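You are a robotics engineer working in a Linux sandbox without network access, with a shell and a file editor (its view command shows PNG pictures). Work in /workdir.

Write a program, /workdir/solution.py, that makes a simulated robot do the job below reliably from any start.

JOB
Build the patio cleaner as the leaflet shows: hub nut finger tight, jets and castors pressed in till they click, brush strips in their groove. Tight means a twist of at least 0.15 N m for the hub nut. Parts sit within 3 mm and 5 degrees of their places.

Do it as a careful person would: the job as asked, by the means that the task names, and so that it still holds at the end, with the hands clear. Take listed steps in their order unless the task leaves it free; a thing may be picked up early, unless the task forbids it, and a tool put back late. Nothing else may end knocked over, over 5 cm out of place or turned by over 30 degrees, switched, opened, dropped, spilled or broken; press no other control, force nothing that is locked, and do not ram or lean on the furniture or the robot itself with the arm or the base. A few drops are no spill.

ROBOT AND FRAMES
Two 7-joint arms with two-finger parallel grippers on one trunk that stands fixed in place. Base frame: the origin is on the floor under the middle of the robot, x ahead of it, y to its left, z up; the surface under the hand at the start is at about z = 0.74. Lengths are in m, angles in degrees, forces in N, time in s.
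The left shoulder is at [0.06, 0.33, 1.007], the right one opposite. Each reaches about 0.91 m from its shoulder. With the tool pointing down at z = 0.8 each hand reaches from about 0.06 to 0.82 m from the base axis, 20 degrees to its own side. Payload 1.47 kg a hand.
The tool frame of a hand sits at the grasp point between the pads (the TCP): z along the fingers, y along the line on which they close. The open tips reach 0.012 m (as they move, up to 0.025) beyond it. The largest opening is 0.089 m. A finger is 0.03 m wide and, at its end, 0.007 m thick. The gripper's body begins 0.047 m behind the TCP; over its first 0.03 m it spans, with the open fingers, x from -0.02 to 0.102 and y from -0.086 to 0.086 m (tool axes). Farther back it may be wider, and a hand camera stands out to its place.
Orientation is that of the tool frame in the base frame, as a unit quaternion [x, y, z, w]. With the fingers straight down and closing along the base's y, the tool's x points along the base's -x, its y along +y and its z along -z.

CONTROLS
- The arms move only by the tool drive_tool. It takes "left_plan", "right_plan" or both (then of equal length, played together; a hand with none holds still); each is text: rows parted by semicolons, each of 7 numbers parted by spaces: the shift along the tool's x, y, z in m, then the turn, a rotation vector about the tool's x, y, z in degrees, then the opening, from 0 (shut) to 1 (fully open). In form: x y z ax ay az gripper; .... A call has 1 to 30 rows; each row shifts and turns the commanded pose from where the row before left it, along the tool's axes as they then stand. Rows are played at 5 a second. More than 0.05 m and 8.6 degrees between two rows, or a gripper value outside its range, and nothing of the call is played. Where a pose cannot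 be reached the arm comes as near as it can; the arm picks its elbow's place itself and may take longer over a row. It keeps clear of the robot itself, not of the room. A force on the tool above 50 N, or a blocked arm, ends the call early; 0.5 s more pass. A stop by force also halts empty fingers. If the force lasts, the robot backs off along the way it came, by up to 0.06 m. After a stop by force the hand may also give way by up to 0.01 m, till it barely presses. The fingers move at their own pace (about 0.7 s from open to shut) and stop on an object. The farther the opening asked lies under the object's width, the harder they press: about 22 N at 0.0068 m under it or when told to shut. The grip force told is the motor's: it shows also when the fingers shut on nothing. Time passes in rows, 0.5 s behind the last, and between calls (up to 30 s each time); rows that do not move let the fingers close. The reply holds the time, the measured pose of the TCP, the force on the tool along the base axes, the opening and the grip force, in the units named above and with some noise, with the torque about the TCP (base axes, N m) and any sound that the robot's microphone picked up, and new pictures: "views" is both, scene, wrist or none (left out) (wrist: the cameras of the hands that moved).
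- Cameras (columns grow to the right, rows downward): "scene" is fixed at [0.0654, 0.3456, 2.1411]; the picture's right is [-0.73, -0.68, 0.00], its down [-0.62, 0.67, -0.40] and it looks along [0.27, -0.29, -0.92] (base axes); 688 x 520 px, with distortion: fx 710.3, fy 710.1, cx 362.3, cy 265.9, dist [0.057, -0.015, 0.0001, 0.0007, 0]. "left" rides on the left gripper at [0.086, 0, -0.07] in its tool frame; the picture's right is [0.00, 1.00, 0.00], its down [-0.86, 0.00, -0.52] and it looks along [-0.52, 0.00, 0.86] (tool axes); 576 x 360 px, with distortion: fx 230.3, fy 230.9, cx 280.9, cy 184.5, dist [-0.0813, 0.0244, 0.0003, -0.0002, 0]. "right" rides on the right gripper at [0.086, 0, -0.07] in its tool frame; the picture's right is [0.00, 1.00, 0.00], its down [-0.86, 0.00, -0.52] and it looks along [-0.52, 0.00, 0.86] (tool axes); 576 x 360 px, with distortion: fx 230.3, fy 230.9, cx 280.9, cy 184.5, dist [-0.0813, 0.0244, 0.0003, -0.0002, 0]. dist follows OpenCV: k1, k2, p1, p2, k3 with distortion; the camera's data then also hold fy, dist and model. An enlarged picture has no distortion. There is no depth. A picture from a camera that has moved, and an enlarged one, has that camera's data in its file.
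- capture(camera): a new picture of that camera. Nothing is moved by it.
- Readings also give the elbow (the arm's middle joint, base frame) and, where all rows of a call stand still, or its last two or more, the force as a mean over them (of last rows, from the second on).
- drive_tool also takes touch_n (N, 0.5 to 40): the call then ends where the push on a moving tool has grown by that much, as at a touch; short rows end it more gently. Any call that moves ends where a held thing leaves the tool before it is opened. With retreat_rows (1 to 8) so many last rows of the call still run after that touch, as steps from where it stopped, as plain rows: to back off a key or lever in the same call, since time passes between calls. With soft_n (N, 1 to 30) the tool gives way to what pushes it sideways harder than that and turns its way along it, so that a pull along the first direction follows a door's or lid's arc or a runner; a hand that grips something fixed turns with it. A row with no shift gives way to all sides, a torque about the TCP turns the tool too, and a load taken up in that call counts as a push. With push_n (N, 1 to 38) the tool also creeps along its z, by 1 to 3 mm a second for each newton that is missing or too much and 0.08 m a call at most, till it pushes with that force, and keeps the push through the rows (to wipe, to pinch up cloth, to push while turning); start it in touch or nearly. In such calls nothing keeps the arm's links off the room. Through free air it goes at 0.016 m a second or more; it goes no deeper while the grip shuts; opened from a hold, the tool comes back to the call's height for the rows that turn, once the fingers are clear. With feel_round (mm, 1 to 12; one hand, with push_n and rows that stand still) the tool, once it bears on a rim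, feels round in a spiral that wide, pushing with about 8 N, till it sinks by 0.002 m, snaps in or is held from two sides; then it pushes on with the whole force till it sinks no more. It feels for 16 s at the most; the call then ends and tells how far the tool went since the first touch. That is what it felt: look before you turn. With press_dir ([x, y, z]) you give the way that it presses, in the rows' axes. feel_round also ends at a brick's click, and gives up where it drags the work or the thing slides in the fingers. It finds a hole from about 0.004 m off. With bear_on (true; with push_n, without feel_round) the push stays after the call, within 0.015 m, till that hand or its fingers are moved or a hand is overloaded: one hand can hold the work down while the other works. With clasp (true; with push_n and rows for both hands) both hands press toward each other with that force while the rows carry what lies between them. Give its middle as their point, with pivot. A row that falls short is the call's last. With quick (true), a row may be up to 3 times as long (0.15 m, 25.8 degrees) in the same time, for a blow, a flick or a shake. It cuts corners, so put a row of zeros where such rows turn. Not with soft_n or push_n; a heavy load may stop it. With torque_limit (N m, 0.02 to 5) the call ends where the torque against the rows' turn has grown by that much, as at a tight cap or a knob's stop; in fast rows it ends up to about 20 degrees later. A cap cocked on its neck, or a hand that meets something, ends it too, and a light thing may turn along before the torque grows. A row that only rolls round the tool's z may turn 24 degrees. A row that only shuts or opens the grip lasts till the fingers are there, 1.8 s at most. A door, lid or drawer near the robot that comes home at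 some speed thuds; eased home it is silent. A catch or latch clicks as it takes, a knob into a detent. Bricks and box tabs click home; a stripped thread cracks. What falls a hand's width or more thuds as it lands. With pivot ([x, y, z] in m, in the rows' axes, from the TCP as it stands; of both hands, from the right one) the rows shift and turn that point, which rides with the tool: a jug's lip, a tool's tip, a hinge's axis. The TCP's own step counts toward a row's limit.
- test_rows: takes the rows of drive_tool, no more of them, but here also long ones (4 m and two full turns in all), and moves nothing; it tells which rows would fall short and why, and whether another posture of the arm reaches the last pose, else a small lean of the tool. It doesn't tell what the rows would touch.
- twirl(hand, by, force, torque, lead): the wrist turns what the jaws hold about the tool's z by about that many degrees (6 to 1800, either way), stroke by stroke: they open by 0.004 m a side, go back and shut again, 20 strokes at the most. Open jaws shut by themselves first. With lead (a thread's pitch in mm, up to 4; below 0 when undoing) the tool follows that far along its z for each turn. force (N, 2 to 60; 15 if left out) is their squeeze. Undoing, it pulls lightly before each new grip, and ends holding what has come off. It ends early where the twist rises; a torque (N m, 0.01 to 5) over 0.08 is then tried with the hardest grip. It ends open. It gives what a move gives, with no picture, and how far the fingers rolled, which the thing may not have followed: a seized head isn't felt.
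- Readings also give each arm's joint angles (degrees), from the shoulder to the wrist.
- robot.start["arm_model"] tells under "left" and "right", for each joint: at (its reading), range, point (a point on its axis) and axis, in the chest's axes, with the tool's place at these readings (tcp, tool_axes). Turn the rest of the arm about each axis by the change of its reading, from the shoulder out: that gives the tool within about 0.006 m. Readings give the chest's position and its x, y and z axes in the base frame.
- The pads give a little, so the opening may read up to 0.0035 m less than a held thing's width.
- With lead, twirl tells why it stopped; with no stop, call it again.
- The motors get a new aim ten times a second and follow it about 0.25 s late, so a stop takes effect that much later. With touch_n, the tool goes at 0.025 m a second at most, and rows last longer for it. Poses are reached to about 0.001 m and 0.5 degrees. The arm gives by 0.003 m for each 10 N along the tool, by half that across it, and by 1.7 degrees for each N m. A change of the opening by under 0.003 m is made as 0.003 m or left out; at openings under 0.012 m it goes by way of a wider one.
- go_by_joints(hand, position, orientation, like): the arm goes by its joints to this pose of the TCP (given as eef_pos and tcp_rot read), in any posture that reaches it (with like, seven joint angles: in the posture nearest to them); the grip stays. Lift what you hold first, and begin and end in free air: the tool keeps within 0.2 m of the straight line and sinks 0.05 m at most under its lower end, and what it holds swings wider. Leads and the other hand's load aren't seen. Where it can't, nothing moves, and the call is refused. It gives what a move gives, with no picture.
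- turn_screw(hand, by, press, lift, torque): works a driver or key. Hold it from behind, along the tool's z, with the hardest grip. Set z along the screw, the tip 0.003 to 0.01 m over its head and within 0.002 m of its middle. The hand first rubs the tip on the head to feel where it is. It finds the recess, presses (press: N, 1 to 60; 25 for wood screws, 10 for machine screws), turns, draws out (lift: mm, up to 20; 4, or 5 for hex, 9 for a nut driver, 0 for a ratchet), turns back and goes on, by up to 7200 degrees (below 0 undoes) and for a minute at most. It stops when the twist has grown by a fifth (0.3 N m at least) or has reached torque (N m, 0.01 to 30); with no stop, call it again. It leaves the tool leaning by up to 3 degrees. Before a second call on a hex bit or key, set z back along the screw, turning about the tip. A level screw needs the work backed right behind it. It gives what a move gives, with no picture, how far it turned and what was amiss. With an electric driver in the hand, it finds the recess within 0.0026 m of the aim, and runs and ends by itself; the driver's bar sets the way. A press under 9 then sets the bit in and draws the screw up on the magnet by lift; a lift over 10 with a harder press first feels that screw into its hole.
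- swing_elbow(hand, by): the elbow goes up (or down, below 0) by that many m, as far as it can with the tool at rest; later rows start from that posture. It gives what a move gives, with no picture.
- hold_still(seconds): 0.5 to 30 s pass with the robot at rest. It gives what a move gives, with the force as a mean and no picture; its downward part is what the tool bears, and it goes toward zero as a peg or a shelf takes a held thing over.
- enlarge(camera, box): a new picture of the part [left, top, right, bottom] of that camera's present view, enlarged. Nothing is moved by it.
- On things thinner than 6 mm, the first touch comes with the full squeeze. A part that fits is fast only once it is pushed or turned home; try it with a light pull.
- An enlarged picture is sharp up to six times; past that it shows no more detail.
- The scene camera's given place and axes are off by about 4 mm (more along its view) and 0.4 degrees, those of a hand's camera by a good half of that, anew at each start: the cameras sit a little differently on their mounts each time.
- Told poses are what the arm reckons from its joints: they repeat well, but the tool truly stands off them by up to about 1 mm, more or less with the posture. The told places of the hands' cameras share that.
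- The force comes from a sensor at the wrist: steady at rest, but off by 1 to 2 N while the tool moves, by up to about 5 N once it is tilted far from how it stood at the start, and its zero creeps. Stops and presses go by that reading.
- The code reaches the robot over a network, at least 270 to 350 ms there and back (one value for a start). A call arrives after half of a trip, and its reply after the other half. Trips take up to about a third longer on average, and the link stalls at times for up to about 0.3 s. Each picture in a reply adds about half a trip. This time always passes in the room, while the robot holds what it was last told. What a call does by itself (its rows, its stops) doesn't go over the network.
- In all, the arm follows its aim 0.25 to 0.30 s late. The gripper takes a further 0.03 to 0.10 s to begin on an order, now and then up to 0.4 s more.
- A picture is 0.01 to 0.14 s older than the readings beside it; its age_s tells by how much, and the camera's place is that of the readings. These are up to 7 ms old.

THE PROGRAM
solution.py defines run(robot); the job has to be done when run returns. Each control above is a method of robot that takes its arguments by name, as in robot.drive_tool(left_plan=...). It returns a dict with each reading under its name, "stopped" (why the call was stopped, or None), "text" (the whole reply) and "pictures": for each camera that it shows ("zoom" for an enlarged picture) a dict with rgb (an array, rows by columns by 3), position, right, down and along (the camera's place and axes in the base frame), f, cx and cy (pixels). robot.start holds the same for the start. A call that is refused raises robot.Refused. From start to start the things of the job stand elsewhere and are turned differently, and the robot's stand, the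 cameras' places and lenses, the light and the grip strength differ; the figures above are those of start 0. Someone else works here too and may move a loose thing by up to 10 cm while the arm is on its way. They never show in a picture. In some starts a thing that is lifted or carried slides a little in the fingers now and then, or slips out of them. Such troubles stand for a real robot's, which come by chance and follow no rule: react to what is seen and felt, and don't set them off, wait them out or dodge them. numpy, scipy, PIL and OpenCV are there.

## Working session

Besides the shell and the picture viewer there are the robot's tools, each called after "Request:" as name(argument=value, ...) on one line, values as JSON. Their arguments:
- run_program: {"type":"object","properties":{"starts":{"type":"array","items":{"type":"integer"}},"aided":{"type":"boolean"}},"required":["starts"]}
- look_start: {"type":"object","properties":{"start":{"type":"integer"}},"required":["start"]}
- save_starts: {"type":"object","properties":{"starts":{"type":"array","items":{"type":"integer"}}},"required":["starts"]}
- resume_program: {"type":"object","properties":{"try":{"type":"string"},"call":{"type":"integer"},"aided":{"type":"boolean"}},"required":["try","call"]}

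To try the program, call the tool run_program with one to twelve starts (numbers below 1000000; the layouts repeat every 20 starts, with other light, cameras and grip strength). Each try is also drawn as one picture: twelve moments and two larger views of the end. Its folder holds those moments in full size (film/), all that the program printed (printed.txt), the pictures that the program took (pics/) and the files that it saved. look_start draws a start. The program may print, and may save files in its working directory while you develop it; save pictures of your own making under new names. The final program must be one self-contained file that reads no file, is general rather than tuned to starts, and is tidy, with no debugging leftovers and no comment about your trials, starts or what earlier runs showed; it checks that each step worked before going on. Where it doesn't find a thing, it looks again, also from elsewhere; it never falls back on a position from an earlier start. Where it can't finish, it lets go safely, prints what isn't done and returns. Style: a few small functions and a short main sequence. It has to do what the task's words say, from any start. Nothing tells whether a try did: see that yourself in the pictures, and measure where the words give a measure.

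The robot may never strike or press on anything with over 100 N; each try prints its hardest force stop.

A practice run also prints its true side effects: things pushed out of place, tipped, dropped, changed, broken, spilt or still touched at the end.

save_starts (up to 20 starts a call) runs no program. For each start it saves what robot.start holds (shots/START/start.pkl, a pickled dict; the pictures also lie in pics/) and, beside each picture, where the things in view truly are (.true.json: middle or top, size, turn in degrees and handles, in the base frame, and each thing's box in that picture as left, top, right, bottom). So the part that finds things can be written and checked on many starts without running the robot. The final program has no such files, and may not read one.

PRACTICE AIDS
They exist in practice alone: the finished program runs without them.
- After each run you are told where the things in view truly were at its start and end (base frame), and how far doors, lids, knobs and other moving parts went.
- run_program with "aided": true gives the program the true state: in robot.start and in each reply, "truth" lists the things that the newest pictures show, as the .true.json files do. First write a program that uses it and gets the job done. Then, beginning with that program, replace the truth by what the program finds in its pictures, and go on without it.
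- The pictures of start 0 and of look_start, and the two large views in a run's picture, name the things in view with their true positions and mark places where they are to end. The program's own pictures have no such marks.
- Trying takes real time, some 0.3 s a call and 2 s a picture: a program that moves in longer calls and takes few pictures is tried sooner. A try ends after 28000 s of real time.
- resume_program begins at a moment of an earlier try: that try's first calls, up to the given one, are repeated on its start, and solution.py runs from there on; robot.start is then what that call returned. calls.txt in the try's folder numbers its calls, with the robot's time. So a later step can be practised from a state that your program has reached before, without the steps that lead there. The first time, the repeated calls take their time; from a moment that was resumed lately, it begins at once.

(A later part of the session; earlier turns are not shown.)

```bash
cd /workdir; cat src/g_job.py
```

```text
# ---------------------------------------------------------------- looking around

STEREO = np.array([(0, 75, 200), (0, -75, 200)])


def park(hand):
    if length(hand.aim[:3, 3] - hand.rest[:3, 3]) > 20:
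        hand.move(raised(hand.aim, max(0, 960 - hand.aim[2, 3])), hand.rest)
        hand.call(hand.robot.swing_elbow, by=0.3)


def find_workplace(hand):
    """Finds the deck and the leaflet, from one place after another; None if they don't show."""
    for x, y in ((520, 0), (480, 80), (560, -80)):
        target = np.array([x, y, BOARD])
        hand.move(view_pose(target, np.array([-40, 60, 450]), -20))
        deck, clear = find_deck(hand.picture(around(target, 170, 240)))
        if clear > 0.3:
            target = deck[:3, 3] + (240, 0, 70)
            hand.move(view_pose(target, np.array([-270, 60 + y, 340]), -10))
            leaflet, contrast = find_leaflet(hand.picture(around(target, 110, 290, 60)), deck)
            if contrast > 0.25:
                return World(deck, leaflet)


def take_turn(hand, world):
    """Parks the other hand; on a hand's first turn, its camera is calibrated on the deck."""
    park(hand.other)
    if hand.grey is None:
        bearing, deck = azimuth(world.deck[:3, 3] - hand.shoulder), around(world.deck[:3, 3] + 40 * UP, 100, 100)
        pictures = [look(hand, world, [deck], [apply(turn('z', bearing + roll), (out, 0, 250))], [bearing + roll])[0][0]
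                    for roll, out in ((-100, 80), (0, -30), (100, 80))]
        hand.mount, hand.grey, world.deck, _ = calibrate(pictures, world.deck)


def nearest_first(hands, place):
    return sorted(hands, key=lambda hand: length(place - hand.shoulder) + 100 * (hand.side == 'left'))


def scan(hands, world, places, sideways=0):
    """Looks for the missing kinds of parts on a patch of the table round each place."""
    for place in places:
        hand = nearest_first(hands, place)[0]
        take_turn(hand, world)
        offset = (world.deck[:3, 3] - place) * (0.25, 0.1, 0) + (0, sideways, 330)
        pictures, = look(hand, world, [around(place, 110, 185)], [offset], [0])
        world.add(find_parts(pictures, world, [kind for kind in STANCES if free_seats(world, kind) or kind == 'jet']))


def survey(hands, world, sideways=0):
    world.loose, world.phantoms = [], []
    patches = [(x, y, 0) for y, way in ((300, 1), (0, -1), (-300, 1)) for x in (-120, 50, 220)[::way]]
    scan(hands, world, apply(world.board, patches), sideways)


def search_round(hands, world, place):
    scan(hands, world, [(place[0] + step, place[1], BOARD) * np.ones(3) for step in (60, -60)])


def room_of(points, margin):
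    return np.vstack([points[::7] + corner for corner in around(0, margin, margin)])


def inspect(hand, world, part):
    """The part as two close views show it; None if it isn't there."""
    pictures, = look(hand, world, [room_of(part.cloud, 12)], STEREO)
    found = [refine(pictures, world, part.kind, part.pose)]
    found += find_parts(pictures, world, [part.kind])
    found = [other for other in found if length(other.cloud.mean(0) - part.cloud.mean(0)) < 25 and other.quality > 0.38]
    return max(found, key=lambda other: other.quality, default=None)


def deck_room(world):
    return apply(world.deck, np.vstack([DECK.cloud[::40], around(58 * UP, 6, 6)]))


def follow_deck(world, pictures, yaws=(0,)):
    """Brings the poses of the deck and of the bar on it up to date; tells whether the deck was where expected."""
    guess, _ = fit(pictures, DECK, world.deck, (3, 3, 1, 0.1, 0.1, 1), span=4)
    pose, clear = spin_fit(pictures, DECK, guess, yaws)
    if clear < 0.3:
        return False
    world.deck = shift(*pose[:3, 3]) @ turn('z', azimuth(pose[:3, 0]))
    world.deck[2, 3] = np.clip(pose[2, 3], BOARD - 1.5, BOARD + 1.5)
    for bar in world.built:
        if bar.kind == 'bar':
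            pose, _ = spin_fit(pictures, bar.shape, world.deck @ bar.pose, yaws)
            spin = turn('z', azimuth(pose[:3, 0]) - azimuth((world.deck @ bar.pose)[:3, 0]))
            for part in world.built:
                if part.kind in ('bar', 'jet'):
                    part.pose = spin @ part.pose
    return True


def refind_deck(hand, world):
    for height in (260, 330, 420):
        pictures, = look(hand, world, [around(world.deck[:3, 3], height / 2, height / 2)], [np.array([-30, 0, height])])
        if follow_deck(world, pictures, range(-24, 25, 3)):
            return True
        pose, clear = find_deck(pictures[0], azimuth(world.deck[:3, 0]))
        if clear > 0.3:
            world.deck = pose
    return False


# ---------------------------------------------------------------- where the parts go

SEATS = {'bearing': [shift(0, 0, 10)], 'sleeve': [shift(0, 0, 20.2)], 'bar': [shift(0, 0, 30.4) @ turn('z', 90)],
         'nut': [shift(0, 0, 47.2)], 'castor': [lug @ shift(0, 0, 42) for lug in LUGS],
         'strip': [turn('z', angle) @ shift(0, 111, 34) for angle in range(0, 360, 90)]}
# How far over its seat a part meets the deck, and how far over it the part is let go.
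ENTRY = {'bearing': (48, 5), 'sleeve': (38, 2), 'bar': (28, 2), 'nut': (11, 8.8), 'jet': (10.3, 4.5), 'castor': (14.5, 4), 'strip': (7.3, 0)}


def free_seats(world, kind):
    """The poses, in the deck's frame, that still lack a part of this kind."""
    seats = SEATS.get(kind) or [bar.pose @ socket for bar in world.built if bar.kind == 'bar' for socket in SOCKETS]
    return [seat for seat in seats if not any(part.kind == kind and length(part.place - seat[:3, 3]) < 60 for part in world.built)]


def release_poses(world, kind):
    spins = range(0, 360, {'strip': 360, 'bar': 180}.get(kind, 15))
    return np.array([raised(world.deck @ seat @ turn('z', spin), ENTRY[kind][1]) for seat in free_seats(world, kind) for spin in spins])


def choose_transfer(hands, world, part):
    """A hand and a grasp that take the part to a seat, or else to a place from which it can be taken there."""
    room, seats = Room(world, part), release_poses(world, part.kind)
    spots, extra = lay_downs(world, part)
    verdicts = {}

    def leads_on(target):
        key = target.tobytes()
        if key not in verdicts and len(verdicts) < 12:
            laid = Part(part.kind, world.rested(Part(part.kind, target)))
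            verdicts[key] = any(next(transfers(hand, room, laid, seats), None) for hand in hands)
        return verdicts.get(key, True)

    for direct in (True, False):
        for hand in nearest_first(hands, part.place):
            ways = transfers(hand, room, part, *((seats,) if direct else (spots, extra)))
            ways = (way for way in ways if direct or leads_on(way[1]))
            for grasp, target in itertools.islice(ways, 0, 160, 8):
                take_turn(hand, world)
                start, end = grasp.pose, target @ inverse(part.pose) @ grasp.pose
                if hand.can_reach(raised(start, 90), start, raised(start, 90), raised(end, 60), end):
                    return hand, grasp, None if direct else target
    return None, None, None


# ---------------------------------------------------------------- handling

def holding(hand, width):
    return abs(hand.width - width) < 3.5


def let_go(hand, world):
    """Opens the fingers a little and draws them out."""
    hand.grip(hand.width + 8)
    hand.load = NOTHING
    hand.move(raised(hand.aim, 15), stride=8)
    hand.move(raised(hand.aim, 40))


def pick(hand, world, part, grasp):
    """Takes the part; gives its pose in the tool's frame, or None."""
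    held = inverse(grasp.pose) @ part.pose
    hand.grip(grasp.width + 14)
    travel(hand, world, raised(grasp.pose, 45))
    pictures = [hand.picture(room_of(part.cloud, 6))]
    pose, clear = fit(pictures, part.shape, part.pose, (1, 1, 0.4, 0.5, 0.5, 2), span=2)
    if clear < 0.3:
        return None
    goal = pose @ inverse(held)
    hand.grip(grasp.opening)
    hand.move(raised(goal, 28))
    if not hand.move(goal, stride=4, touch_n=4) and hand.aim[2, 3] > goal[2, 3] + 2:
        hand.move(raised(hand.aim, 50))
        return None
    hand.grip(0)
    held, hand.load = inverse(hand.aim) @ pose, apply(held, part.shape.cloud[::5])
    if not holding(hand, grasp.width):
        let_go(hand, world)
        return None
    hand.move(raised(hand.aim, 12), stride=6)
    return held


def measure_held(hand, kind, guess):
    """The pose of the held part in the tool's frame, and how clear it is."""
    shape, pivot = SHAPES[kind], np.array([0, 0, fingertips(hand.width) - 6])
    pictures = [hand.picture(apply(hand.aim, room_of(apply(guess, shape.cloud), 6))).from_tool()]
    doubt, span = (2, 0.3, 2, 1.5, 4, 2), 0 if kind in ('strip', 'bar') else 3
    results = [fit(pictures, shape, about(pivot, turn('y', angle)) @ pose, doubt, span) + (angle,)
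               for angle in (0, -5, 5, -10, 10, -15, 15) for pose in slid(kind, guess)[:3]]
    pose, clear, _ = max(results, key=lambda result: result[1] - 0.001 * abs(result[2]))
    return fit(pictures, shape, pose, doubt, reaches=(0.8, 0.5, 0.4))


def line_up(hand, world, kind, held):
    """Brings the held part over a free seat; gives the tool's pose for letting it go, or None."""
    width, rise, measured = hand.width, ENTRY[kind][0] - ENTRY[kind][1] + 15, False
    for _ in range(6):
        ends = release_poses(world, kind) @ inverse(held)
        costs = hand.effort(ends) + np.minimum(Room(world).tightness(ends, gripper_skin(width + 8, width)), 20)
        changes = np.array([length(difference(hand.aim, raised(end, rise))) for end in ends])
        best = np.argmin(costs + measured * np.minimum(changes, 30) / 5)
        if measured and changes[best] < 10:
            return ends[best], held
        travel(hand, world, raised(ends[best], rise))
        if not holding(hand, width):
            break
        held, clear = measure_held(hand, kind, held)
        hand.load = apply(held, SHAPES[kind].cloud[::5])
        steep = apply(hand.aim, MOUNT[:3, 3])[2] > BOARD + 110
        measured = not steep or follow_deck(world, [hand.picture(deck_room(world))])
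        if not measured:
            refind_deck(hand, world)
    return None, held


def lower_in(hand, kind, end):
    """Lowers the held part onto its seat, feeling for the way in if it catches; tells whether it got there."""
    depth = ENTRY[kind][0] - ENTRY[kind][1]
    hand.drive(hand.route([raised(end, depth + 4)]) + [raised(end, depth + 4)])
    hand.move(raised(end, -2 * (kind in ('nut', 'strip'))), stride=2, touch_n=4 if kind == 'nut' else 6)
    if hand.aim[2, 3] > end[2, 3] + 2 and hand.width > 3:
        hand.push(8, 1, feel_round=3)
    return hand.aim[2, 3] < end[2, 3] + 2


def upright_over(hand, world, point, opening, slants=(0,)):
    """The easiest pose of the tool with its fingertips on a point."""
    outward = azimuth(point - hand.shoulder)
    poses = np.array([shift(*point) @ turn('z', outward) @ turn('y', -slant) @ downward(roll) @ shift(0, 0, -fingertips(opening))
                      for slant in slants for roll in range(-90, 91, 30)])
    return poses[np.argmin(hand.effort(poses))]


def screw_down(hand, world):
    """Runs the nut down the spindle; tells whether it came tight."""
    width = GRIPPED['nut'][1]
    hand.grip(width + 10)
    hand.load = NOTHING
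    hand.move(upright_over(hand, world, apply(world.deck @ SEATS['nut'][0], (ENTRY['nut'][1] + 4.5) * UP), width), stride=4)
    hand.grip(0)
    for _ in range(5 * holding(hand, width)):
        hand.call(hand.robot.twirl, by=720, force=15, torque=0.25, lead=1.5)
        if hand.reply['stopped']:
            break
    tight = 'torque asked for' in str(hand.reply['stopped'])
    hand.grip(width + 14)
    hand.move(raised(hand.aim, 50))
    return tight


def press_home(hand, world, top):
    """Presses with the shut fingertips on the top of a part, harder and harder till it clicks."""
    hand.grip(0)
    pose = upright_over(hand, world, top, 0, (0, 10, 20))
    travel(hand, world, raised(pose, 12))
    hand.move(pose, stride=3, touch_n=3)
    for force in (14, 19, 24, 30, 36):
        if not hand.clicked and hand.aim[2, 3] > pose[2, 3] - 9:
            hand.push(force, 1.4)
    hand.move(raised(hand.aim, 30))
    return hand.clicked


def nearest_seat(world, kind, place):
    return min(free_seats(world, kind), key=lambda seat: length(seat[:3, 3] - place))


def look_at_seat(hand, world, kind, seat):
    """The seat as it lies now, and the part as it shows there."""
    shape = SHAPES[kind]
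    hand.grip(FULL_OPENING)
    for _ in range(3):
        expected = world.deck @ seat
        close, wide = look(hand, world, [room_of(apply(expected, shape.cloud), 14), deck_room(world)], STEREO)
        followed = follow_deck(world, wide, range(-24, 25, 3))
        if not followed:
            refind_deck(hand, world)
        seat = nearest_seat(world, kind, seat[:3, 3])
        pose = world.deck @ seat
        if followed and length(pose[:3, 3] - expected[:3, 3]) < 12:
            break
    guesses = [pose @ turn('z', yaw) for yaw in range(-30, 31, 3)] if kind == 'bar' else [pose, raised(pose, 4)]
    return seat, Part(kind, *best_of(fit(close, shape, guess, (2, 3), span=2) for guess in guesses))


def sits_right(part, pose):
    offset = part.place - pose[:3, 3]
    return (part.quality > 0.35 and length(offset[:2]) < 4 and abs(offset[2]) < 2.2
            and angle_between(part.pose[:3, 2], UP) < (2 if part.kind == 'strip' else 4.5))


def fasten(hand, world, kind, held):
    """Puts the held part on a seat, makes it fast and checks it."""
    hand.clicked = False
    for _ in range(3):
        end, held = line_up(hand, world, kind, held)
        if end is None:
            return False
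        if lower_in(hand, kind, end):
            break
        hand.move(raised(hand.aim, 15))
    place = apply(hand.aim, held[:3, 3])
    seat = nearest_seat(world, kind, apply(inverse(world.deck), place))
    if kind == 'nut':
        fast = screw_down(hand, world)
    else:
        let_go(hand, world)
        fast = kind not in LYING
    for _ in range(3):
        if kind in LYING and not fast:
            fast = press_home(hand, world, np.r_[place[:2], (world.deck @ seat)[2, 3] + SHAPES[kind].cloud[:, 2].max()])
        seat, part = look_at_seat(hand, world, kind, seat)
        if fast or part.quality < 0.35:
            break
        place = part.place
    if sits_right(part, world.deck @ seat):
        world.built.append(Part(kind, inverse(world.deck) @ part.pose if kind == 'bar' else seat))
        return True
    world.add([part] * int(part.quality > 0.35))
    return False


def lay_down(hand, world, kind, held, target):
    width = hand.width
    travel(hand, world, raised(target @ inverse(held), 30))
    if not holding(hand, width):
        return False
    end = target @ inverse(measure_held(hand, kind, held)[0])
    hand.move(raised(end, 8))
    hand.move(end, stride=3, touch_n=3)
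    hand.grip(width + 8)
    hand.move(hand.aim @ shift(0, 0, -20), stride=5)
    hand.load = NOTHING
    hand.move(raised(hand.aim, 40))
    world.add([Part(kind, world.rested(Part(kind, target)))])
    return True


def install(hands, world, kind):
    """Builds in one more part of this kind; tells whether that worked."""
    for attempt in range(10):
        known = [part for part in world.loose if part.kind == kind]
        if not known:
            survey(hands, world, (70, -70)[attempt % 2])
            continue
        sighted = known[0]
        hand = nearest_first(hands, sighted.place)[0]
        take_turn(hand, world)
        hand.grip(FULL_OPENING)
        part = inspect(hand, world, sighted)
        world.loose.remove(sighted)
        if part is None:
            world.phantoms.append(sighted)
            search_round(hands, world, sighted.place)
            continue
        hand, grasp, spot = choose_transfer(hands, world, part)
        if hand is None:
            part.quality = 0.2
            world.add([part])
            continue
        held = pick(hand, world, part, grasp)
        if held is not None and spot is not None and lay_down(hand, world, kind, held, spot):
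            continue
        if held is not None and spot is None and fasten(hand, world, kind, held):
            return True
        hand.load = NOTHING
        place = hand.aim[:3, 3]
        hand.grip(FULL_OPENING)
        search_round(hands, world, place)
    return False


def run(robot):
    left, right = hands = Hand(robot, 'left'), Hand(robot, 'right')
    left.other, right.other = right, left
    park(right)
    park(left)
    world = find_workplace(left)
    survey(hands, world)
    for kind, count in COUNTS.items():
        for _ in range(count):
            if not install(hands, world, kind):
                print('Not done:', kind)
    park(left)
    park(right)
```

```bash
cd /workdir; cat dev/wrap.py; echo ------; cat dev/trace.py; echo ------; cat dev/mk.sh; echo -----; cat dev/pl.py; echo -----; cat dev/vt.py; echo ----; cat dev/truth.py; echo ---; cat dev/sum.py; cat dev/lg.sh; ls dev
```

```text
# ======== dev wrapper
import pickle, time, builtins
np.set_printoptions(precision=1, suppress=True, linewidth=220)
LOG = open('log.txt', 'w')
def log(*a):
    builtins.print('%6.1f' % (SPY[0].t if SPY else 0), *a, file=LOG, flush=True)
SPY = []
MID = {'castor': (0, 0, 6), 'jet': (0, 0, 1.5), 'bearing': (0, 0, 5), 'sleeve': (0, 0, 5), 'nut': (0, 0, 6.5), 'bar': (0, 0, 8), 'strip': (0, -12.3, 15.5), 'deck': (0, 0, 29)}
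PLAIN = ('eef_pos', 'tcp_rot', 'ft_force', 'torque', 'grip_width', 'gripper_force', 'joint angles', 'elbow')
class Spy:
    def __init__(s, robot):
        s.r, s.start, s.Refused, s.n, s.k, s.t, s.truth = robot, robot.start, robot.Refused, 0, 0, 0, []
        SPY.append(s)
    def __getattr__(s, name):
        def f(**kw):
            r = getattr(s.r, name)(**kw); s.n += 1; s.t = r.get('t', s.t) or s.t
            if name == 'enlarge':
                s.k += 1; s.truth = r.get('truth') or []; r['pictures']['zoom']['truth'] = s.truth; r['pictures']['zoom']['k'] = s.k
                return r
            side = kw.get('hand') or ('left' if 'left_plan' in kw else 'right')
            extra = ['touched' if 'changed by as much' in l else l[:150] for l in r['text'].split('\n') if not l.startswith(('chest', 't:')) and l.split(':')[0].split('_', 1)[-1] not in PLAIN and 'joints allow' not in l and 'mean force' not in l and 'stops so far' not in l and 'every row is in reach' not in l]
            opts = {k: v for k, v in kw.items() if 'plan' not in k and k not in ('hand', 'press_dir')}
            if name == 'test_rows':
                if extra: log('   #%d test_rows' % s.n, extra[:1])
            elif (extra or opts) and name != 'swing_elbow':
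                log('   #%d %s %s' % (s.n, side[0], name if name != 'drive_tool' else ''), opts, np.array(r[side + '_eef_pos']) * 1000, 'w%.1f' % (r[side + '_grip_width'] * 1000), 'F', np.array(r[side + '_ft_force']), 'q', np.round(r[side + '_joint angles']).astype(int), extra)
            return r
        return f
def versus(kind, pose, truth=None):
    c = apply(pose, MID[kind]); T = [t for t in (SPY[0].truth if truth is None else truth) if kind in t['name']]
    if not T: return '%s %s (no truth)' % (kind, c)
    t = min(T, key=lambda t: length(np.array(t['centre']) * 1000 - c))
    return '%s %s err %s tilt %.0f/%d yaw %.1f/%.1f' % (kind, c.round().astype(int), c - np.array(t['centre']) * 1000, angle_between(pose[:3, 2], UP), t['tilt'], azimuth(pose[:3, 0]), t['yaw'])
_init = Picture.__init__
def _pinit(s, data, mount=MOUNT, grey=None):
    _init(s, data, mount, grey); s.truth = data.get('truth'); s.k = data.get('k')
    d = {k: v for k, v in data.items()}; d['mount'], d['grey'] = mount, grey
    pickle.dump(d, open('z%03d.pkl' % s.k, 'wb'))
Picture.__init__ = _pinit
def keep(name, **kw): pickle.dump(kw, open(name + '.pkl', 'wb'))
------


_PREV = {}
def trace(name, show):
    f = globals()[name]
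    def g(*a, **k):
        t0 = time.process_time(); r = f(*a, **k)
        try: msg = show(r, *a, **k)
        except Exception as e: msg = 'SHOWERR %r' % e
        if msg is not None: log('%s z%d #%d [%.0fs]' % (name, SPY[0].k, SPY[0].n, time.process_time() - t0), msg)
        return r
    globals()[name] = g
def state(world): return dict(deck=world.deck, board=world.board, leaflet=world.leaflet, loose=[(p.kind, p.pose, p.quality) for p in world.loose], built=[(p.kind, p.pose, p.quality) for p in world.built])
def _toolstr(h, T): return '%s %s lean %.0f cam%+.0f roll %.0f' % (h.side[0], T[:3, 3].round().astype(int), angle_between(T[:3, 2], -UP), np.degrees(np.arcsin(T[2, 0])), wrap(heading(T) - azimuth(T[:3, 3] - h.shoulder)))
def _insp(r, h, w, p):
    keep('insp%03d' % (SPY[0].k - 1), kind=p.kind, pose=p.pose, **state(w))
    return 'NONE for %s %s q%.2f' % (p.kind, p.place.round(), p.quality) if r is None else '%s q%.2f' % (versus(r.kind, r.pose), r.quality)
def _fp(r, pics, w, kinds):
    if len(pics) == 1: keep('tile%03d' % pics[0].k, **state(w))
def _mh(r, h, kind, g):
    keep('held%03d' % SPY[0].k, kind=kind, guess=g, pose=r[0], width=h.width)
    return '%s q%.2f slide %s' % (versus(kind, h.aim @ r[0]), r[1], difference(g, r[0]))
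_fit = fit
def fit(*a, **k):
    _PREV['fit'] = _fit(*a, **k); return _PREV['fit']
trace('find_workplace', lambda r, h: r and '%s %s %.0f' % (r.deck[:2, 3], r.leaflet[:2, 3], azimuth(r.leaflet[:3, 0])))
trace('calibrate', lambda r, *a: '%s res %.2f %s' % (difference(MOUNT, r[0]), r[3], versus('deck', r[2])))
trace('find_parts', _fp)
trace('scan', lambda r, h, w, *a: ' '.join('%s(%d,%d)%.2f' % (p.kind[:3], *p.place[:2], p.quality) for p in w.loose))
trace('inspect', _insp)
trace('choose_transfer', lambda r, hs, w, p: 'NONE' if r[0] is None else _toolstr(r[0], r[1].pose) + ' w%.0f+%.0f' % (r[1].width, r[1].opening - r[1].width) + ' in hand %s' % apply(inverse(r[1].pose) @ p.pose, GRIPPED[p.kind][0] * UP) + ('' if r[2] is None else ' RELAY %s' % r[2][:3, 3]))
trace('pick', lambda r, h, w, p, g: '%s w%.1f fit q%.2f d %s' % ('FAILED' if r is None else 'ok', h.width, _PREV['fit'][1], difference(p.pose, _PREV['fit'][0])))
trace('measure_held', _mh)
trace('follow_deck', lambda r, w, pics, *a: (keep('deck%03d' % pics[-1].k, ks=[p.k for p in pics], **state(w)), '%s %s' % (r, versus('deck', w.deck, pics[-1].truth)))[1])
trace('line_up', lambda r, h, *a: 'LOST' if r[0] is None else _toolstr(h, r[0]))
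trace('lower_in', lambda r, h, k, end: '%s off %s' % (r, h.aim[:3, 3] - end[:3, 3]))
trace('press_home', lambda r, *a: r)
trace('screw_down', lambda r, *a: r)
trace('look_at_seat', lambda r, h, w, k, s: '%s q%.2f off %s %s' % (versus(k, r[1].pose), r[1].quality, r[1].place - (w.deck @ r[0])[:3, 3], ['bar %.1f' % azimuth(p.pose[:3, 0]) for p in w.built if p.kind == 'bar' and k == 'jet']))
trace('travel', lambda r, h, w, g: None if r else 'SHORT %s miss %s q %s' % (_toolstr(h, g), difference(g, h.pose), np.round(h.reply[h.side + '_joint angles']).astype(int)))
def _inst(r, hs, w, k):
    keep('state%04d' % SPY[0].n, cal=[(h.mount, h.grey) for h in hs], **state(w)); return '======== %s %s' % (k, r)
trace('install', _inst)
_run = run
def run(robot):
    try: _run(Spy(robot))
    except Exception:
        import traceback; log(traceback.format_exc()); raise
    finally:
        T = robot.capture(camera='scene').get('truth') or []
        log('END', SPY[0].n, [(t['name'].split()[-1], t['centre'], t['yaw'], t['tilt']) for t in T if 'deck' in t['name'] or 'bar' in t['name']])
------
#!/bin/bash
# usage: mk.sh lib exp  -> solution.py
cat "$@" > /workdir/solution.py; python3 -m py_compile /workdir/solution.py
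-----
exec(open('/workdir/dev/vt.py').read())
for f in sorted(glob.glob('/workdir/src/[e-g]_*.py')): exec(compile(open(f).read(), f, 'exec'))
class R: start=load('/workdir/shots/15/start.pkl')
L,H=Hand(R,'left'),Hand(R,'right')
def FK(h,q):
    s=-h.sign
    return shift(*h.shoulder)@turn('z',s*q[0])@turn('y',q[1])@turn('z',s*q[2])@shift(52.5,0,293)@turn('y',q[3])@shift(-77.5,0,342.5)@turn('z',s*q[4])@turn('y',q[5])@shift(-76,0,246.8)@turn('z',s*q[6]+180)
-----
"""dev helpers for offline vision tests"""
import pickle, glob, sys, time, os
import numpy as np, cv2
from PIL import Image
np.set_printoptions(precision=2, suppress=True, linewidth=200)
for f in sorted(glob.glob('/workdir/src/[a-d]_*.py')): exec(compile(open(f).read(), f, 'exec'))
def load(f): return pickle.load(open(f, 'rb'))
def pic(f, mount=MOUNT, grey=None):
    d = load(f); p = Picture(d, mount, grey); p.rgb = d['rgb']; p.truth = d.get('truth') or []; p.name = f; return p
def overlay(p, items, k=2, crop=None, text=None, gain=1.3):
    im = cv2.resize(np.clip(p.rgb * gain, 0, 255).astype(np.uint8), None, fx=k, fy=k, interpolation=cv2.INTER_CUBIC); allp = []
    for shape, pose in items:
        P, _ = shape.edges(apply(inverse(pose), p.camera[:3, 3])); uv = (p.project(apply(pose, P)) + .5) * k - .5; allp.append(uv)
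        for u, v in uv:
            if abs(u) < 1e4 and abs(v) < 1e4: cv2.circle(im, (int(u * 16), int(v * 16)), 12, (255, 0, 255), -1, cv2.LINE_AA, 4)
    if crop:
        uv = np.vstack(allp); c = ((uv.min(0) + uv.max(0)) / 2); 
        im = cv2.getRectSubPix(im, crop, (float(round(c[0])), float(round(c[1]))))
    if text: cv2.putText(im, text, (3, 14), 0, 0.45, (255, 255, 0), 1, cv2.LINE_AA)
    return im
def sheet(ims, cols, out='/workdir/pics/a.png'):
    h = max(i.shape[0] for i in ims); w = max(i.shape[1] for i in ims)
    M = np.zeros((h * ((len(ims) + cols - 1) // cols), w * cols, 3), np.uint8)
    for k, i in enumerate(ims): M[k // cols * h:k // cols * h + i.shape[0], k % cols * w:k % cols * w + i.shape[1]] = i
    Image.fromarray(M).save(out)
def tr(p, name, near=None):
    c = [t for t in p.truth if name in t['name']]
    if not c: return None
    if near is None: return min(c, key=lambda t: length(p.project(np.array(t['centre']) * 1000) - [288, 179]))
    return min(c, key=lambda t: length(np.array(t['centre']) * 1000 - near))
MID = {'castor': (0, 0, 6), 'jet': (0, 0, 1.5), 'bearing': (0, 0, 5), 'sleeve': (0, 0, 5), 'nut': (0, 0, 6.5), 'bar': (0, 0, 8), 'strip': (0, -12.3, 15.5), 'deck': (0, 0, 29)}
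def zp(d, k, mount=None):
    f = glob.glob(f'/workdir/runs/{d}/z{k:03d}.pkl')[0]; x = load(f); return pic(f, x['mount'] if mount is None else mount, x['grey'])
def vs(kind, pose, p):
    c = apply(pose, MID[kind]); t = tr(p, kind, c)
    if t is None: return 'none'
    return 'err %s tilt %.1f/%d yaw %.1f/%.0f' % ((c - np.array(t['centre']) * 1000).round(1), angle_between(pose[:3, 2], UP), t['tilt'], azimuth(pose[:3, 0]), t['yaw'])
----
import json,pickle
import numpy as np
def truth(s):
    th={}
    for c in ['scene','left','right']:
        d=json.load(open(f'/workdir/shots/{s}/pics/000_{c}.true.json'))
        for t in d['things']:
            th[(t['name'],tuple(t['centre']))]=t
    return list(th.values())
def start(s):
    return pickle.load(open(f'/workdir/shots/{s}/start.pkl','rb'))
---
import sys,glob,re
for d in sorted(glob.glob(f'/workdir/runs/{sys.argv[1]}_start*'),key=lambda d:int(d.split('start')[-1])):
    L=open(d+'/log.txt').read().split('\n'); out=[]; ev=[]
    for l in L:
        t=l.split()[0].split('.')[0] if l.strip() else ''
        if 'inspect' in l and 'NONE' in l: ev.append('none@'+t)
        elif 'choose_transfer' in l and 'NONE' in l: ev.append('NOPLAN@'+t)
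        elif 'RELAY' in l: ev.append('relay')
        elif ' pick ' in l and 'FAILED' in l: ev.append('pickfail@'+t)
        elif 'LOST' in l: ev.append('LOST@'+t)
        elif 'feel_round' in l: ev.append('f')
        elif re.search(r'(lower_in|press_home|screw_down|follow_deck) .*\] False',l): ev.append(l.split()[1]+'F@'+t)
        elif 'SHORT' in l: ev.append('short@'+t)
        elif 'blocked' in l or 'above 50' in l: ev.append('BLOCK@'+t)
        elif 'thud' in l: ev.append('thud@'+t)
        elif 'look_at_seat' in l: ev.append('.')
        elif '========' in l: out.append(l.split()[-2][:3]+('' if l.endswith('True') else '!FAIL')+''.join(' '+e for e in ev if ev!=['.']).replace(' .','.')); ev=[]
        elif 'Error' in l: ev.append(l)
        elif ' END ' in l: ev.append('END %ss'%t)
    print(d.split('start')[-1]+':',' | '.join(out),ev)
#!/bin/bash
# usage: lg.sh rundir from to [width]  (robot time window)
awk -v a=$2 -v b=$3 '($1+0>=a && $1+0<=b)' /workdir/runs/$1/log.txt | sed -E "s/ +/ /g; s/ \]/]/g; s/\[ /[/g; s/ q \[[^]]*\]//; s/\{'touch_n': ([0-9]+)\}/touch\1/; s/\[0s\] //" | grep -v -E "^ ?[0-9.]+ #[0-9]+ [lr] touch[0-9]+ .*\[\]$" | cut -c1-${4:-200}
bench.py
decks.pkl
e1.py
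e2.py
e3.py
e4.py
e5.py
e6.py
fits.pkl
geo.py
grey.pkl
hs.py
last.sh
lg.sh
lib0.py
lib1.py
m1.py
m2.py
m3.py
miss.py
mk.sh
mont.py
mounts.pkl
pl.py
sum.py
t1.py
t10.py
t11.py
t12.py
t2.py
t3.py
t4.py
t5.py
t6.py
t7.py
t8.py
t9.py
trace.py
truth.py
vt.py
wrap.py
x1.py
x2.npy
zs.py
```

View /workdir/start0/pics/000_scene.png

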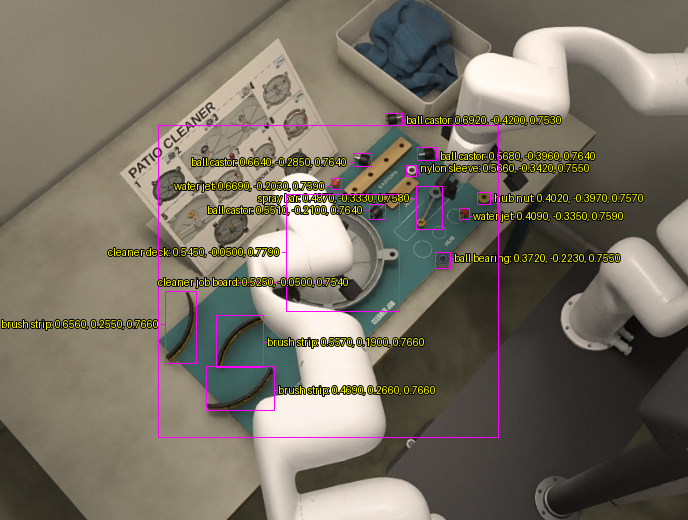

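```bash
cd /workdir; ls runs | tr '\n' ' '; echo; dev/lg.sh 010_start5 0 330 190 | head -70
```

```text
002_start2 003_start7 004_start2 005_start7 006_start1 006_start21 007_start0 007_start1 007_start2 007_start3 007_start4 007_start5 007_start6 007_start7 007_start8 007_start9 008_start15 009_start13 010_start1 010_start10 010_start15 010_start16 010_start2 010_start3 010_start5 010_start8 011_start3 
 20.9 find_workplace z2 #8 [2s] [598.6 -49.4] [831.6 -69.4] 2
 37.4 calibrate z5 #14 [-0.1 0.3 -2.7 -0.1 -0.1 0.] res 0.09 deck [596 -50 779] err [0.5 0.4 -0.] tilt 0/0 yaw -0.0/-90.0
 83.9 calibrate z11 #32 [-2.5 -2.8 0.7 0.2 -0.2 0.1] res 0.14 deck [593 -49 779] err [-1.8 1.1 -0.] tilt 0/0 yaw 0.3/-90.0
 123.0 scan z17 #44 [34s] nut(466,-368)0.68 cas(777,-319)0.60 cas(582,-347)0.56 str(566,199)0.54 str(510,240)0.51 bea(421,-239)0.51 jet(635,-329)0.50 cas(671,-265)0.49 str(407,237)0.47 str(7
 133.8 inspect z19 #49 [1s] bearing [422 -238 753] err [-0.8 -0.6 -2.2] tilt 1/0 yaw 0.1/-62.0 q0.60
 133.8 choose_transfer z19 #49 [1s] NONE
 143.4 inspect z21 #54 [1s] bearing [422 -237 755] err [-1. 0.3 -0.2] tilt 1/0 yaw 94.4/-62.0 q0.76
 143.4 choose_transfer z21 #55 r [422 -237 776] lean 1 cam-0 roll 13 w32+10 in hand [-0. 0. 21.6]
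 157.4 pick z22 #63 ok w31.9 fit q0.77 d [0.4 -0.6 0.2 0. -0. -0.]
 160.5 measure_held z23 #65 bearing [595 -50 828] err [-0.5 0. -0.2] tilt 1/1 yaw 75.4/-81.0 q0.79 slide [0.7 0.9 -0.1 -0.1 0.9 -0.]
 160.5 follow_deck z24 #66 True deck [594 -49 779] err [-1.3 0.5 0.3] tilt 0/0 yaw 0.5/-90.0
 160.5 line_up z24 #66 [1s] r [593 -49 792] lean 0 cam-0 roll -19
 166.4 #68 r touch6 [593.4 -48.6 823.6] w31.9 F [0.3 -0.3 0.7] ['touched']
 172.6 #69 r {'push_n': 8, 'feel_round': 3} [589. -52.7 788.5] w31.9 F [0.5 0.9 1.5] ['the right tool went since the first touch: [-0.0045, -0.004, -0.0349]', 'stopped in row 5 (right hand):
 172.6 lower_in z24 #69 True off [-4.1 -4. -3.2]
 184.5 follow_deck z28 #79 [2s] True deck [589 -52 779] err [-1.3 -0.1 -0.3] tilt 0/0 yaw 0.3/-90.0
 184.5 look_at_seat z28 #79 [2s] bearing [589 -53 763] err [-1.1 0.4 -1.9] tilt 1/0 yaw 0.3/-81.0 q0.62 off [0.2 -0.4 -1.7] []
 184.5 install z28 #79 [6s] ======== bearing True
 256.0 scan z37 #101 [31s] bar(525,-298)0.65 str(715,232)0.63 cas(671,-265)0.60 sle(478,-323)0.59 jet(768,-267)0.59 nut(467,-366)0.56 cas(583,-347)0.52 str(408,236)0.50 str(567,190)0.49 cas(
 266.3 inspect z39 #106 [1s] sleeve [479 -323 755] err [-1.4 0.2 0.3] tilt 0/0 yaw 178.4/-85.0 q0.76
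 266.3 choose_transfer z39 #107 r [479 -323 777] lean 0 cam-0 roll 46 w22+10 in hand [0. -0. 22.]
 281.1 pick z40 #115 ok w21.6 fit q0.75 d [1.2 0.1 -0.1 -0. 0. 0.]
 284.4 measure_held z41 #117 sleeve [589 -53 828] err [-0.1 -0.7 -0.3] tilt 1/0 yaw 165.6/-98.0 q0.71 slide [-0.7 0.9 0.4 0.7 -0.3 0.]
 284.4 follow_deck z42 #118 True deck [590 -52 779] err [-0.5 -0.2 0.3] tilt 0/0 yaw 0.2/-90.0
 284.4 line_up z42 #118 [1s] r [589 -51 800] lean 1 cam+0 roll 6
 292.3 lower_in z42 #120 True off [0. 0. 0.]
 303.5 follow_deck z46 #130 [1s] True deck [589 -53 779] err [-1.2 -0.5 -0.4] tilt 0/0 yaw 0.3/-90.0
 303.5 look_at_seat z46 #130 [2s] sleeve [589 -53 773] err [-0.9 -0.5 -1.8] tilt 0/0 yaw 0.3/-100.0 q0.58 off [0.3 0. -1.6] []
 303.5 install z46 #130 [35s] ======== sleeve True
 313.6 inspect z48 #135 [2s] bar [526 -300 758] err [-1.4 0.4 0.1] tilt 0/0 yaw 90.2/-90.0 q0.62
 313.6 choose_transfer z48 #136 r [526 -300 776] lean 0 cam+0 roll 87 w29+10 in hand [-0. 0. 19.2]
 File "solution.py", line 1329, in run
 try: _run(Spy(robot))
 ~~~~^^^^^^^^^^^^
 File "solution.py", line 1238, in run
 if not install(hands, world, kind):
 ~~~~~~~^^^^^^^^^^^^^^^^^^^^
 File "solution.py", line 1290, in g
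 t0 = time.process_time(); r = f(*a, **k)
 ~^^^^^^^^^
 File "solution.py", line 1220, in install
 if held is not None and spot is None and fasten(hand, world, kind, held):
 ~~~~~~^^^^^^^^^^^^^^^^^^^^^^^^^
 File "solution.py", line 1152, in fasten
 end, held = line_up(hand, world, kind, held)
 ~~~~~~~^^^^^^^^^^^^^^^^^^^^^^^^^
 File "solution.py", line 1290, in g
 t0 = time.process_time(); r = f(*a, **k)
 ~^^^^^^^^^
 File "solution.py", line 1060, in line_up
 travel(hand, world, raised(ends[best], rise))
 ~~~~~~^^^^^^^^^^^^^^^^^^^^^^^^^^^^^^^^^^^^^^^
 File "solution.py", line 1290, in g
 t0 = time.process_time(); r = f(*a, **k)
 ~^^^^^^^^^
 File "solution.py", line 746, in travel
 arrived = hand.drive(hand.route([*ways, goal]) + [goal] * 2)
 File "solution.py", line 655, in drive
 self.note(self.robot.drive_tool(**self.plan(poses[first:first + 30]), **options))
 ~~~~~~~~~~~~~~~~~~~~~^^^^^^^^^^^^^^^^^^^^^^^^^^^^^^^^^^^^^^^^^^^^^^^^^
 File "solution.py", line 1259, in f
 r = getattr(s.r, name)(**kw); s.n += 1; s.t = r.get('t', s.t) or s.t
 ~~~~~~~~~~~~^^
Refused: row 3 steps farther than a row can; nothing moved
```

```bash
cd /workdir; cat dev/hs.py; echo ----; cat dev/zs.py; echo; cat dev/bench.py | head -50; dev/lg.sh 010_start10 600 1300 170 | grep -E "measure_held|lower_in|look_at|line_up|install" | head -40
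```

```text
exec(open('/workdir/dev/pl.py').read())
def held_cases(kind,pat='0[01][09]*'):
    for f in sorted(glob.glob(f'/workdir/runs/{pat}/held*.pkl')):
        st=load(f)
        if st['kind']!=kind: continue
        d=f.split('/')[-2]; k=int(f[-7:-4]); p=zp(d,k)
        if not p.truth: continue
        first=not os.path.exists(f[:-7]+'%03d.pkl'%(k-2)) and not os.path.exists(f[:-7]+'%03d.pkl'%(k-1))
        yield d,k,st,p,first
if __name__=='__main__':
    ims=[]
    for d,k,st,p,first in held_cases('strip'):
        if not first or st['width']>15: continue
        S=SHAPES['strip']; g=st['guess']; pt=[p.from_tool()]; pivot=np.array([0,0,fingertips(st['width'])-6])
        r=[fit(pt,S,about(pivot,turn('y',a))@g,(1,.3,1,.5,.5,.5)) for a in (-12,-8,-4,0,4,8,12)]
        print(d[-7:],k,'guess',vs('strip',p.tool@g,p),'| q',np.array([x[1] for x in r]),'| fit0',vs('strip',p.tool@r[3][0],p))
        if len(ims)<6 and k%2==0: ims.append(overlay(p,[(S,p.tool@r[3][0])],.9,text=f'{d[-4:]} {k}'))
    sheet(ims,3)
----
import sys,pickle,glob,numpy as np,cv2
from PIL import Image
d=sys.argv[1]; ks=eval(sys.argv[2]); cols=int(sys.argv[3]); sc=float(sys.argv[4]) if len(sys.argv)>4 else .6
ims=[]
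for k in ks:
    dd,k=(glob.glob(f'/workdir/runs/{d}_start{k[0]}')[0],k[1]) if isinstance(k,tuple) else (glob.glob(f'/workdir/runs/{d}*')[0],k)
    im=cv2.resize(pickle.load(open(f'{dd}/z{k:03d}.pkl','rb'))['rgb'],(int(576*sc),int(360*sc)),interpolation=cv2.INTER_AREA); cv2.putText(im,dd.split('start')[-1]+'/'+str(k),(3,14),0,.5,(255,255,0),1,cv2.LINE_AA); ims.append(im)
ims+=[ims[0]*0]*(-len(ims)%cols)
Image.fromarray(np.vstack([np.hstack(ims[i:i+cols]) for i in range(0,len(ims),cols)])).save('/workdir/pics/a.png')

"""survey benchmark: python3 dev/bench.py 'glob' [kinds] [-v]; first survey of each run"""
exec(open('/workdir/dev/vt.py').read())
from multiprocessing import Pool
sys.path.insert(0,'/workdir/dev'); from truth import truth as TRUTH
KINDS=sys.argv[2].split(',') if len(sys.argv)>2 and sys.argv[2]!='all' else list(STANCES)
def one(d):
    cv2.setNumThreads(1); t0=time.process_time(); name=os.path.basename(d); s=int(name.split('start')[1])
    fs=sorted(glob.glob(d+'/tile*.pkl'))[:9]; T={}
    if not fs: return name+' no tiles'
    st=load(fs[-1]); W=World(st['board'],st['leaflet']); W.deck=st['deck']; allp=[]
    for t in TRUTH(s%20): T[(t['name'],tuple(t['centre']))]=t
    for f in fs:
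        p=zp(name,int(f[-7:-4]))
        for t in p.truth or []:
            if all(t['name']!=n or length(np.subtract(c,t['centre']))>.01 for n,c in T): T[(t['name'],tuple(t['centre']))]=t
        F=find_parts([p],W,KINDS); W.add(F); allp+=[(x,int(f[-7:-4])) for x in F]
    out=[]; used=set()
    for t in T.values():
        k=[k for k in KINDS if k in t['name']]
        if not k: continue
        c=np.array(t['centre'])*1000; m=[p for p in W.loose if p.kind==k[0] and length(apply(p.pose,MID[p.kind])-c)<12]
        used|={id(p) for p in m}
        if not m: out.append('MISS %s%s'%(k[0],c.round().astype(int)[:2]))
        elif m[0].quality<.42 or abs(angle_between(m[0].pose[:3,2],UP)-t['tilt'])>25: out.append('weak %s%s %.2f tilt %.0f/%d'%(k[0],c.round().astype(int)[:2],m[0].quality,angle_between(m[0].pose[:3,2],UP),t['tilt']))
    for p,k in allp:
        if not any(p.kind in t['name'] and length(apply(p.pose,MID[p.kind])-np.array(t['centre'])*1000)<25 for t in T.values()): out.append('%s %s%s %.2f z%d'%('FALSE' if p in W.loose else 'false',p.kind,p.place.round().astype(int)[:2],p.quality,k))
    return '%s [%.0fs] %s'%(name,time.process_time()-t0,'; '.join(out))
if __name__=='__main__':
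    with Pool(2) as P:
        for r in P.imap(one,sorted(sum([glob.glob('/workdir/runs/'+g) for g in sys.argv[1].split(',')],[]))): print(r,flush=True)
 602.0 look_at_seat z68 #229 [3s] jet [491 -85 798] err [-0.8 -0. -0.1] tilt 0/0 yaw 88.4/75.0 q0.74 off [-0.3 0.3 0.4] ['bar 90.4']
 602.0 install z68 #229 [8s] ======== jet True
 638.5 measure_held z72 #249 jet [497 83 824] err [0.4 -0.3 0.2] tilt 1/0 yaw 178.6/-76.0 q0.72 slide [-0.7 -0.3 -0.7 -0. -0.7 0.]
 638.5 line_up z72 #249 r [497 61 819] lean 32 cam-32 roll -130
 642.5 lower_in z72 #251 True off [0. 0. 0.]
 671.0 look_at_seat z76 #270 [3s] jet [496 80 798] err [-0.1 -0.6 -0.2] tilt 0/0 yaw 88.3/-77.0 q0.77 off [-0.2 -0.4 0.1] ['bar 90.4']
 671.0 install z76 #270 [5s] ======== jet True
 701.0 measure_held z80 #286 castor [456 -408 783] err [-0.1 0.5 -0.2] tilt 91/91 yaw 110.2/107.0 q0.68 slide [-0.3 -0.3 0.3 -0. -0.6 -0.]
 741.5 measure_held z84 #312 castor [400 96 830] err [-0.6 -0.2 -1.3] tilt 1/1 yaw 132.8/-149.0 q0.69 slide [0.5 -0.3 -1.2 -0. -0.8 -0.]
 741.5 line_up z85 #313 [1s] r [387 85 818] lean 71 cam+71 roll -8
 746.9 lower_in z85 #315 True off [0. 0. 0.]
 769.7 look_at_seat z89 #333 [3s] castor [401 97 798] err [0.1 -0.5 -1.5] tilt 2/0 yaw 132.7/-148.0 q0.68 off [0.1 -0.5 -0.5] []
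 769.7 install z89 #333 [8s] ======== castor True
 803.7 measure_held z93 #351 castor [400 -109 846] err [-1.3 0.2 -0.] tilt 9/9 yaw 87.4/176.0 q0.71 slide [0. -0.2 -0. 0. -1.1 0.1]
 811.0 measure_held z95 #355 castor [394 -94 847] err [-0.3 -0.6 0.2] tilt 9/8 yaw 167.3/-104.0 q0.71 slide [-0.2 -0.1 -0.1 0.1 -0.2 0.2]
 816.4 measure_held z97 #358 castor [394 -95 847] err [-0.5 0.1 -0.] tilt 8/7 yaw 97.8/-174.0 q0.70 slide [-0.2 -0. 0. 0. -0. 0.]
 822.6 measure_held z99 #361 castor [395 -94 827] err [-0.4 -0.4 0.1] tilt 0/1 yaw 177.4/-95.0 q0.70 slide [-0.2 0. 0.1 0. -0.1 0.]
 822.6 line_up z100 #362 [3s] r [393 -116 813] lean 61 cam+61 roll 55
 828.1 lower_in z100 #364 True off [0. 0. 0.]
 856.6 look_at_seat z104 #383 [2s] castor [393 -94 798] err [0.3 -0.3 -0.7] tilt 0/0 yaw -137.6/-95.0 q0.65 off [0.3 -0.4 0.8] []
 856.6 install z104 #383 [7s] ======== castor True
 906.4 measure_held z112 #408 castor [585 -103 827] err [-0.1 -0.5 -0.8] tilt 0/1 yaw 12.3/-79.0 q0.73 slide [0.2 -0.3 -0.3 -0.1 -0.1 0.]
 906.4 line_up z113 #409 [1s] r [585 -103 823] lean 0 cam-0 roll 3
 911.8 lower_in z113 #411 True off [0. 0. 0.]
 940.3 look_at_seat z117 #431 [3s] castor [585 -102 798] err [-0.6 -0.2 -1.1] tilt 0/0 yaw -47.4/-77.0 q0.64 off [0.2 -0.4 0.6] []
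 940.3 install z117 #431 [12s] ======== castor True
```

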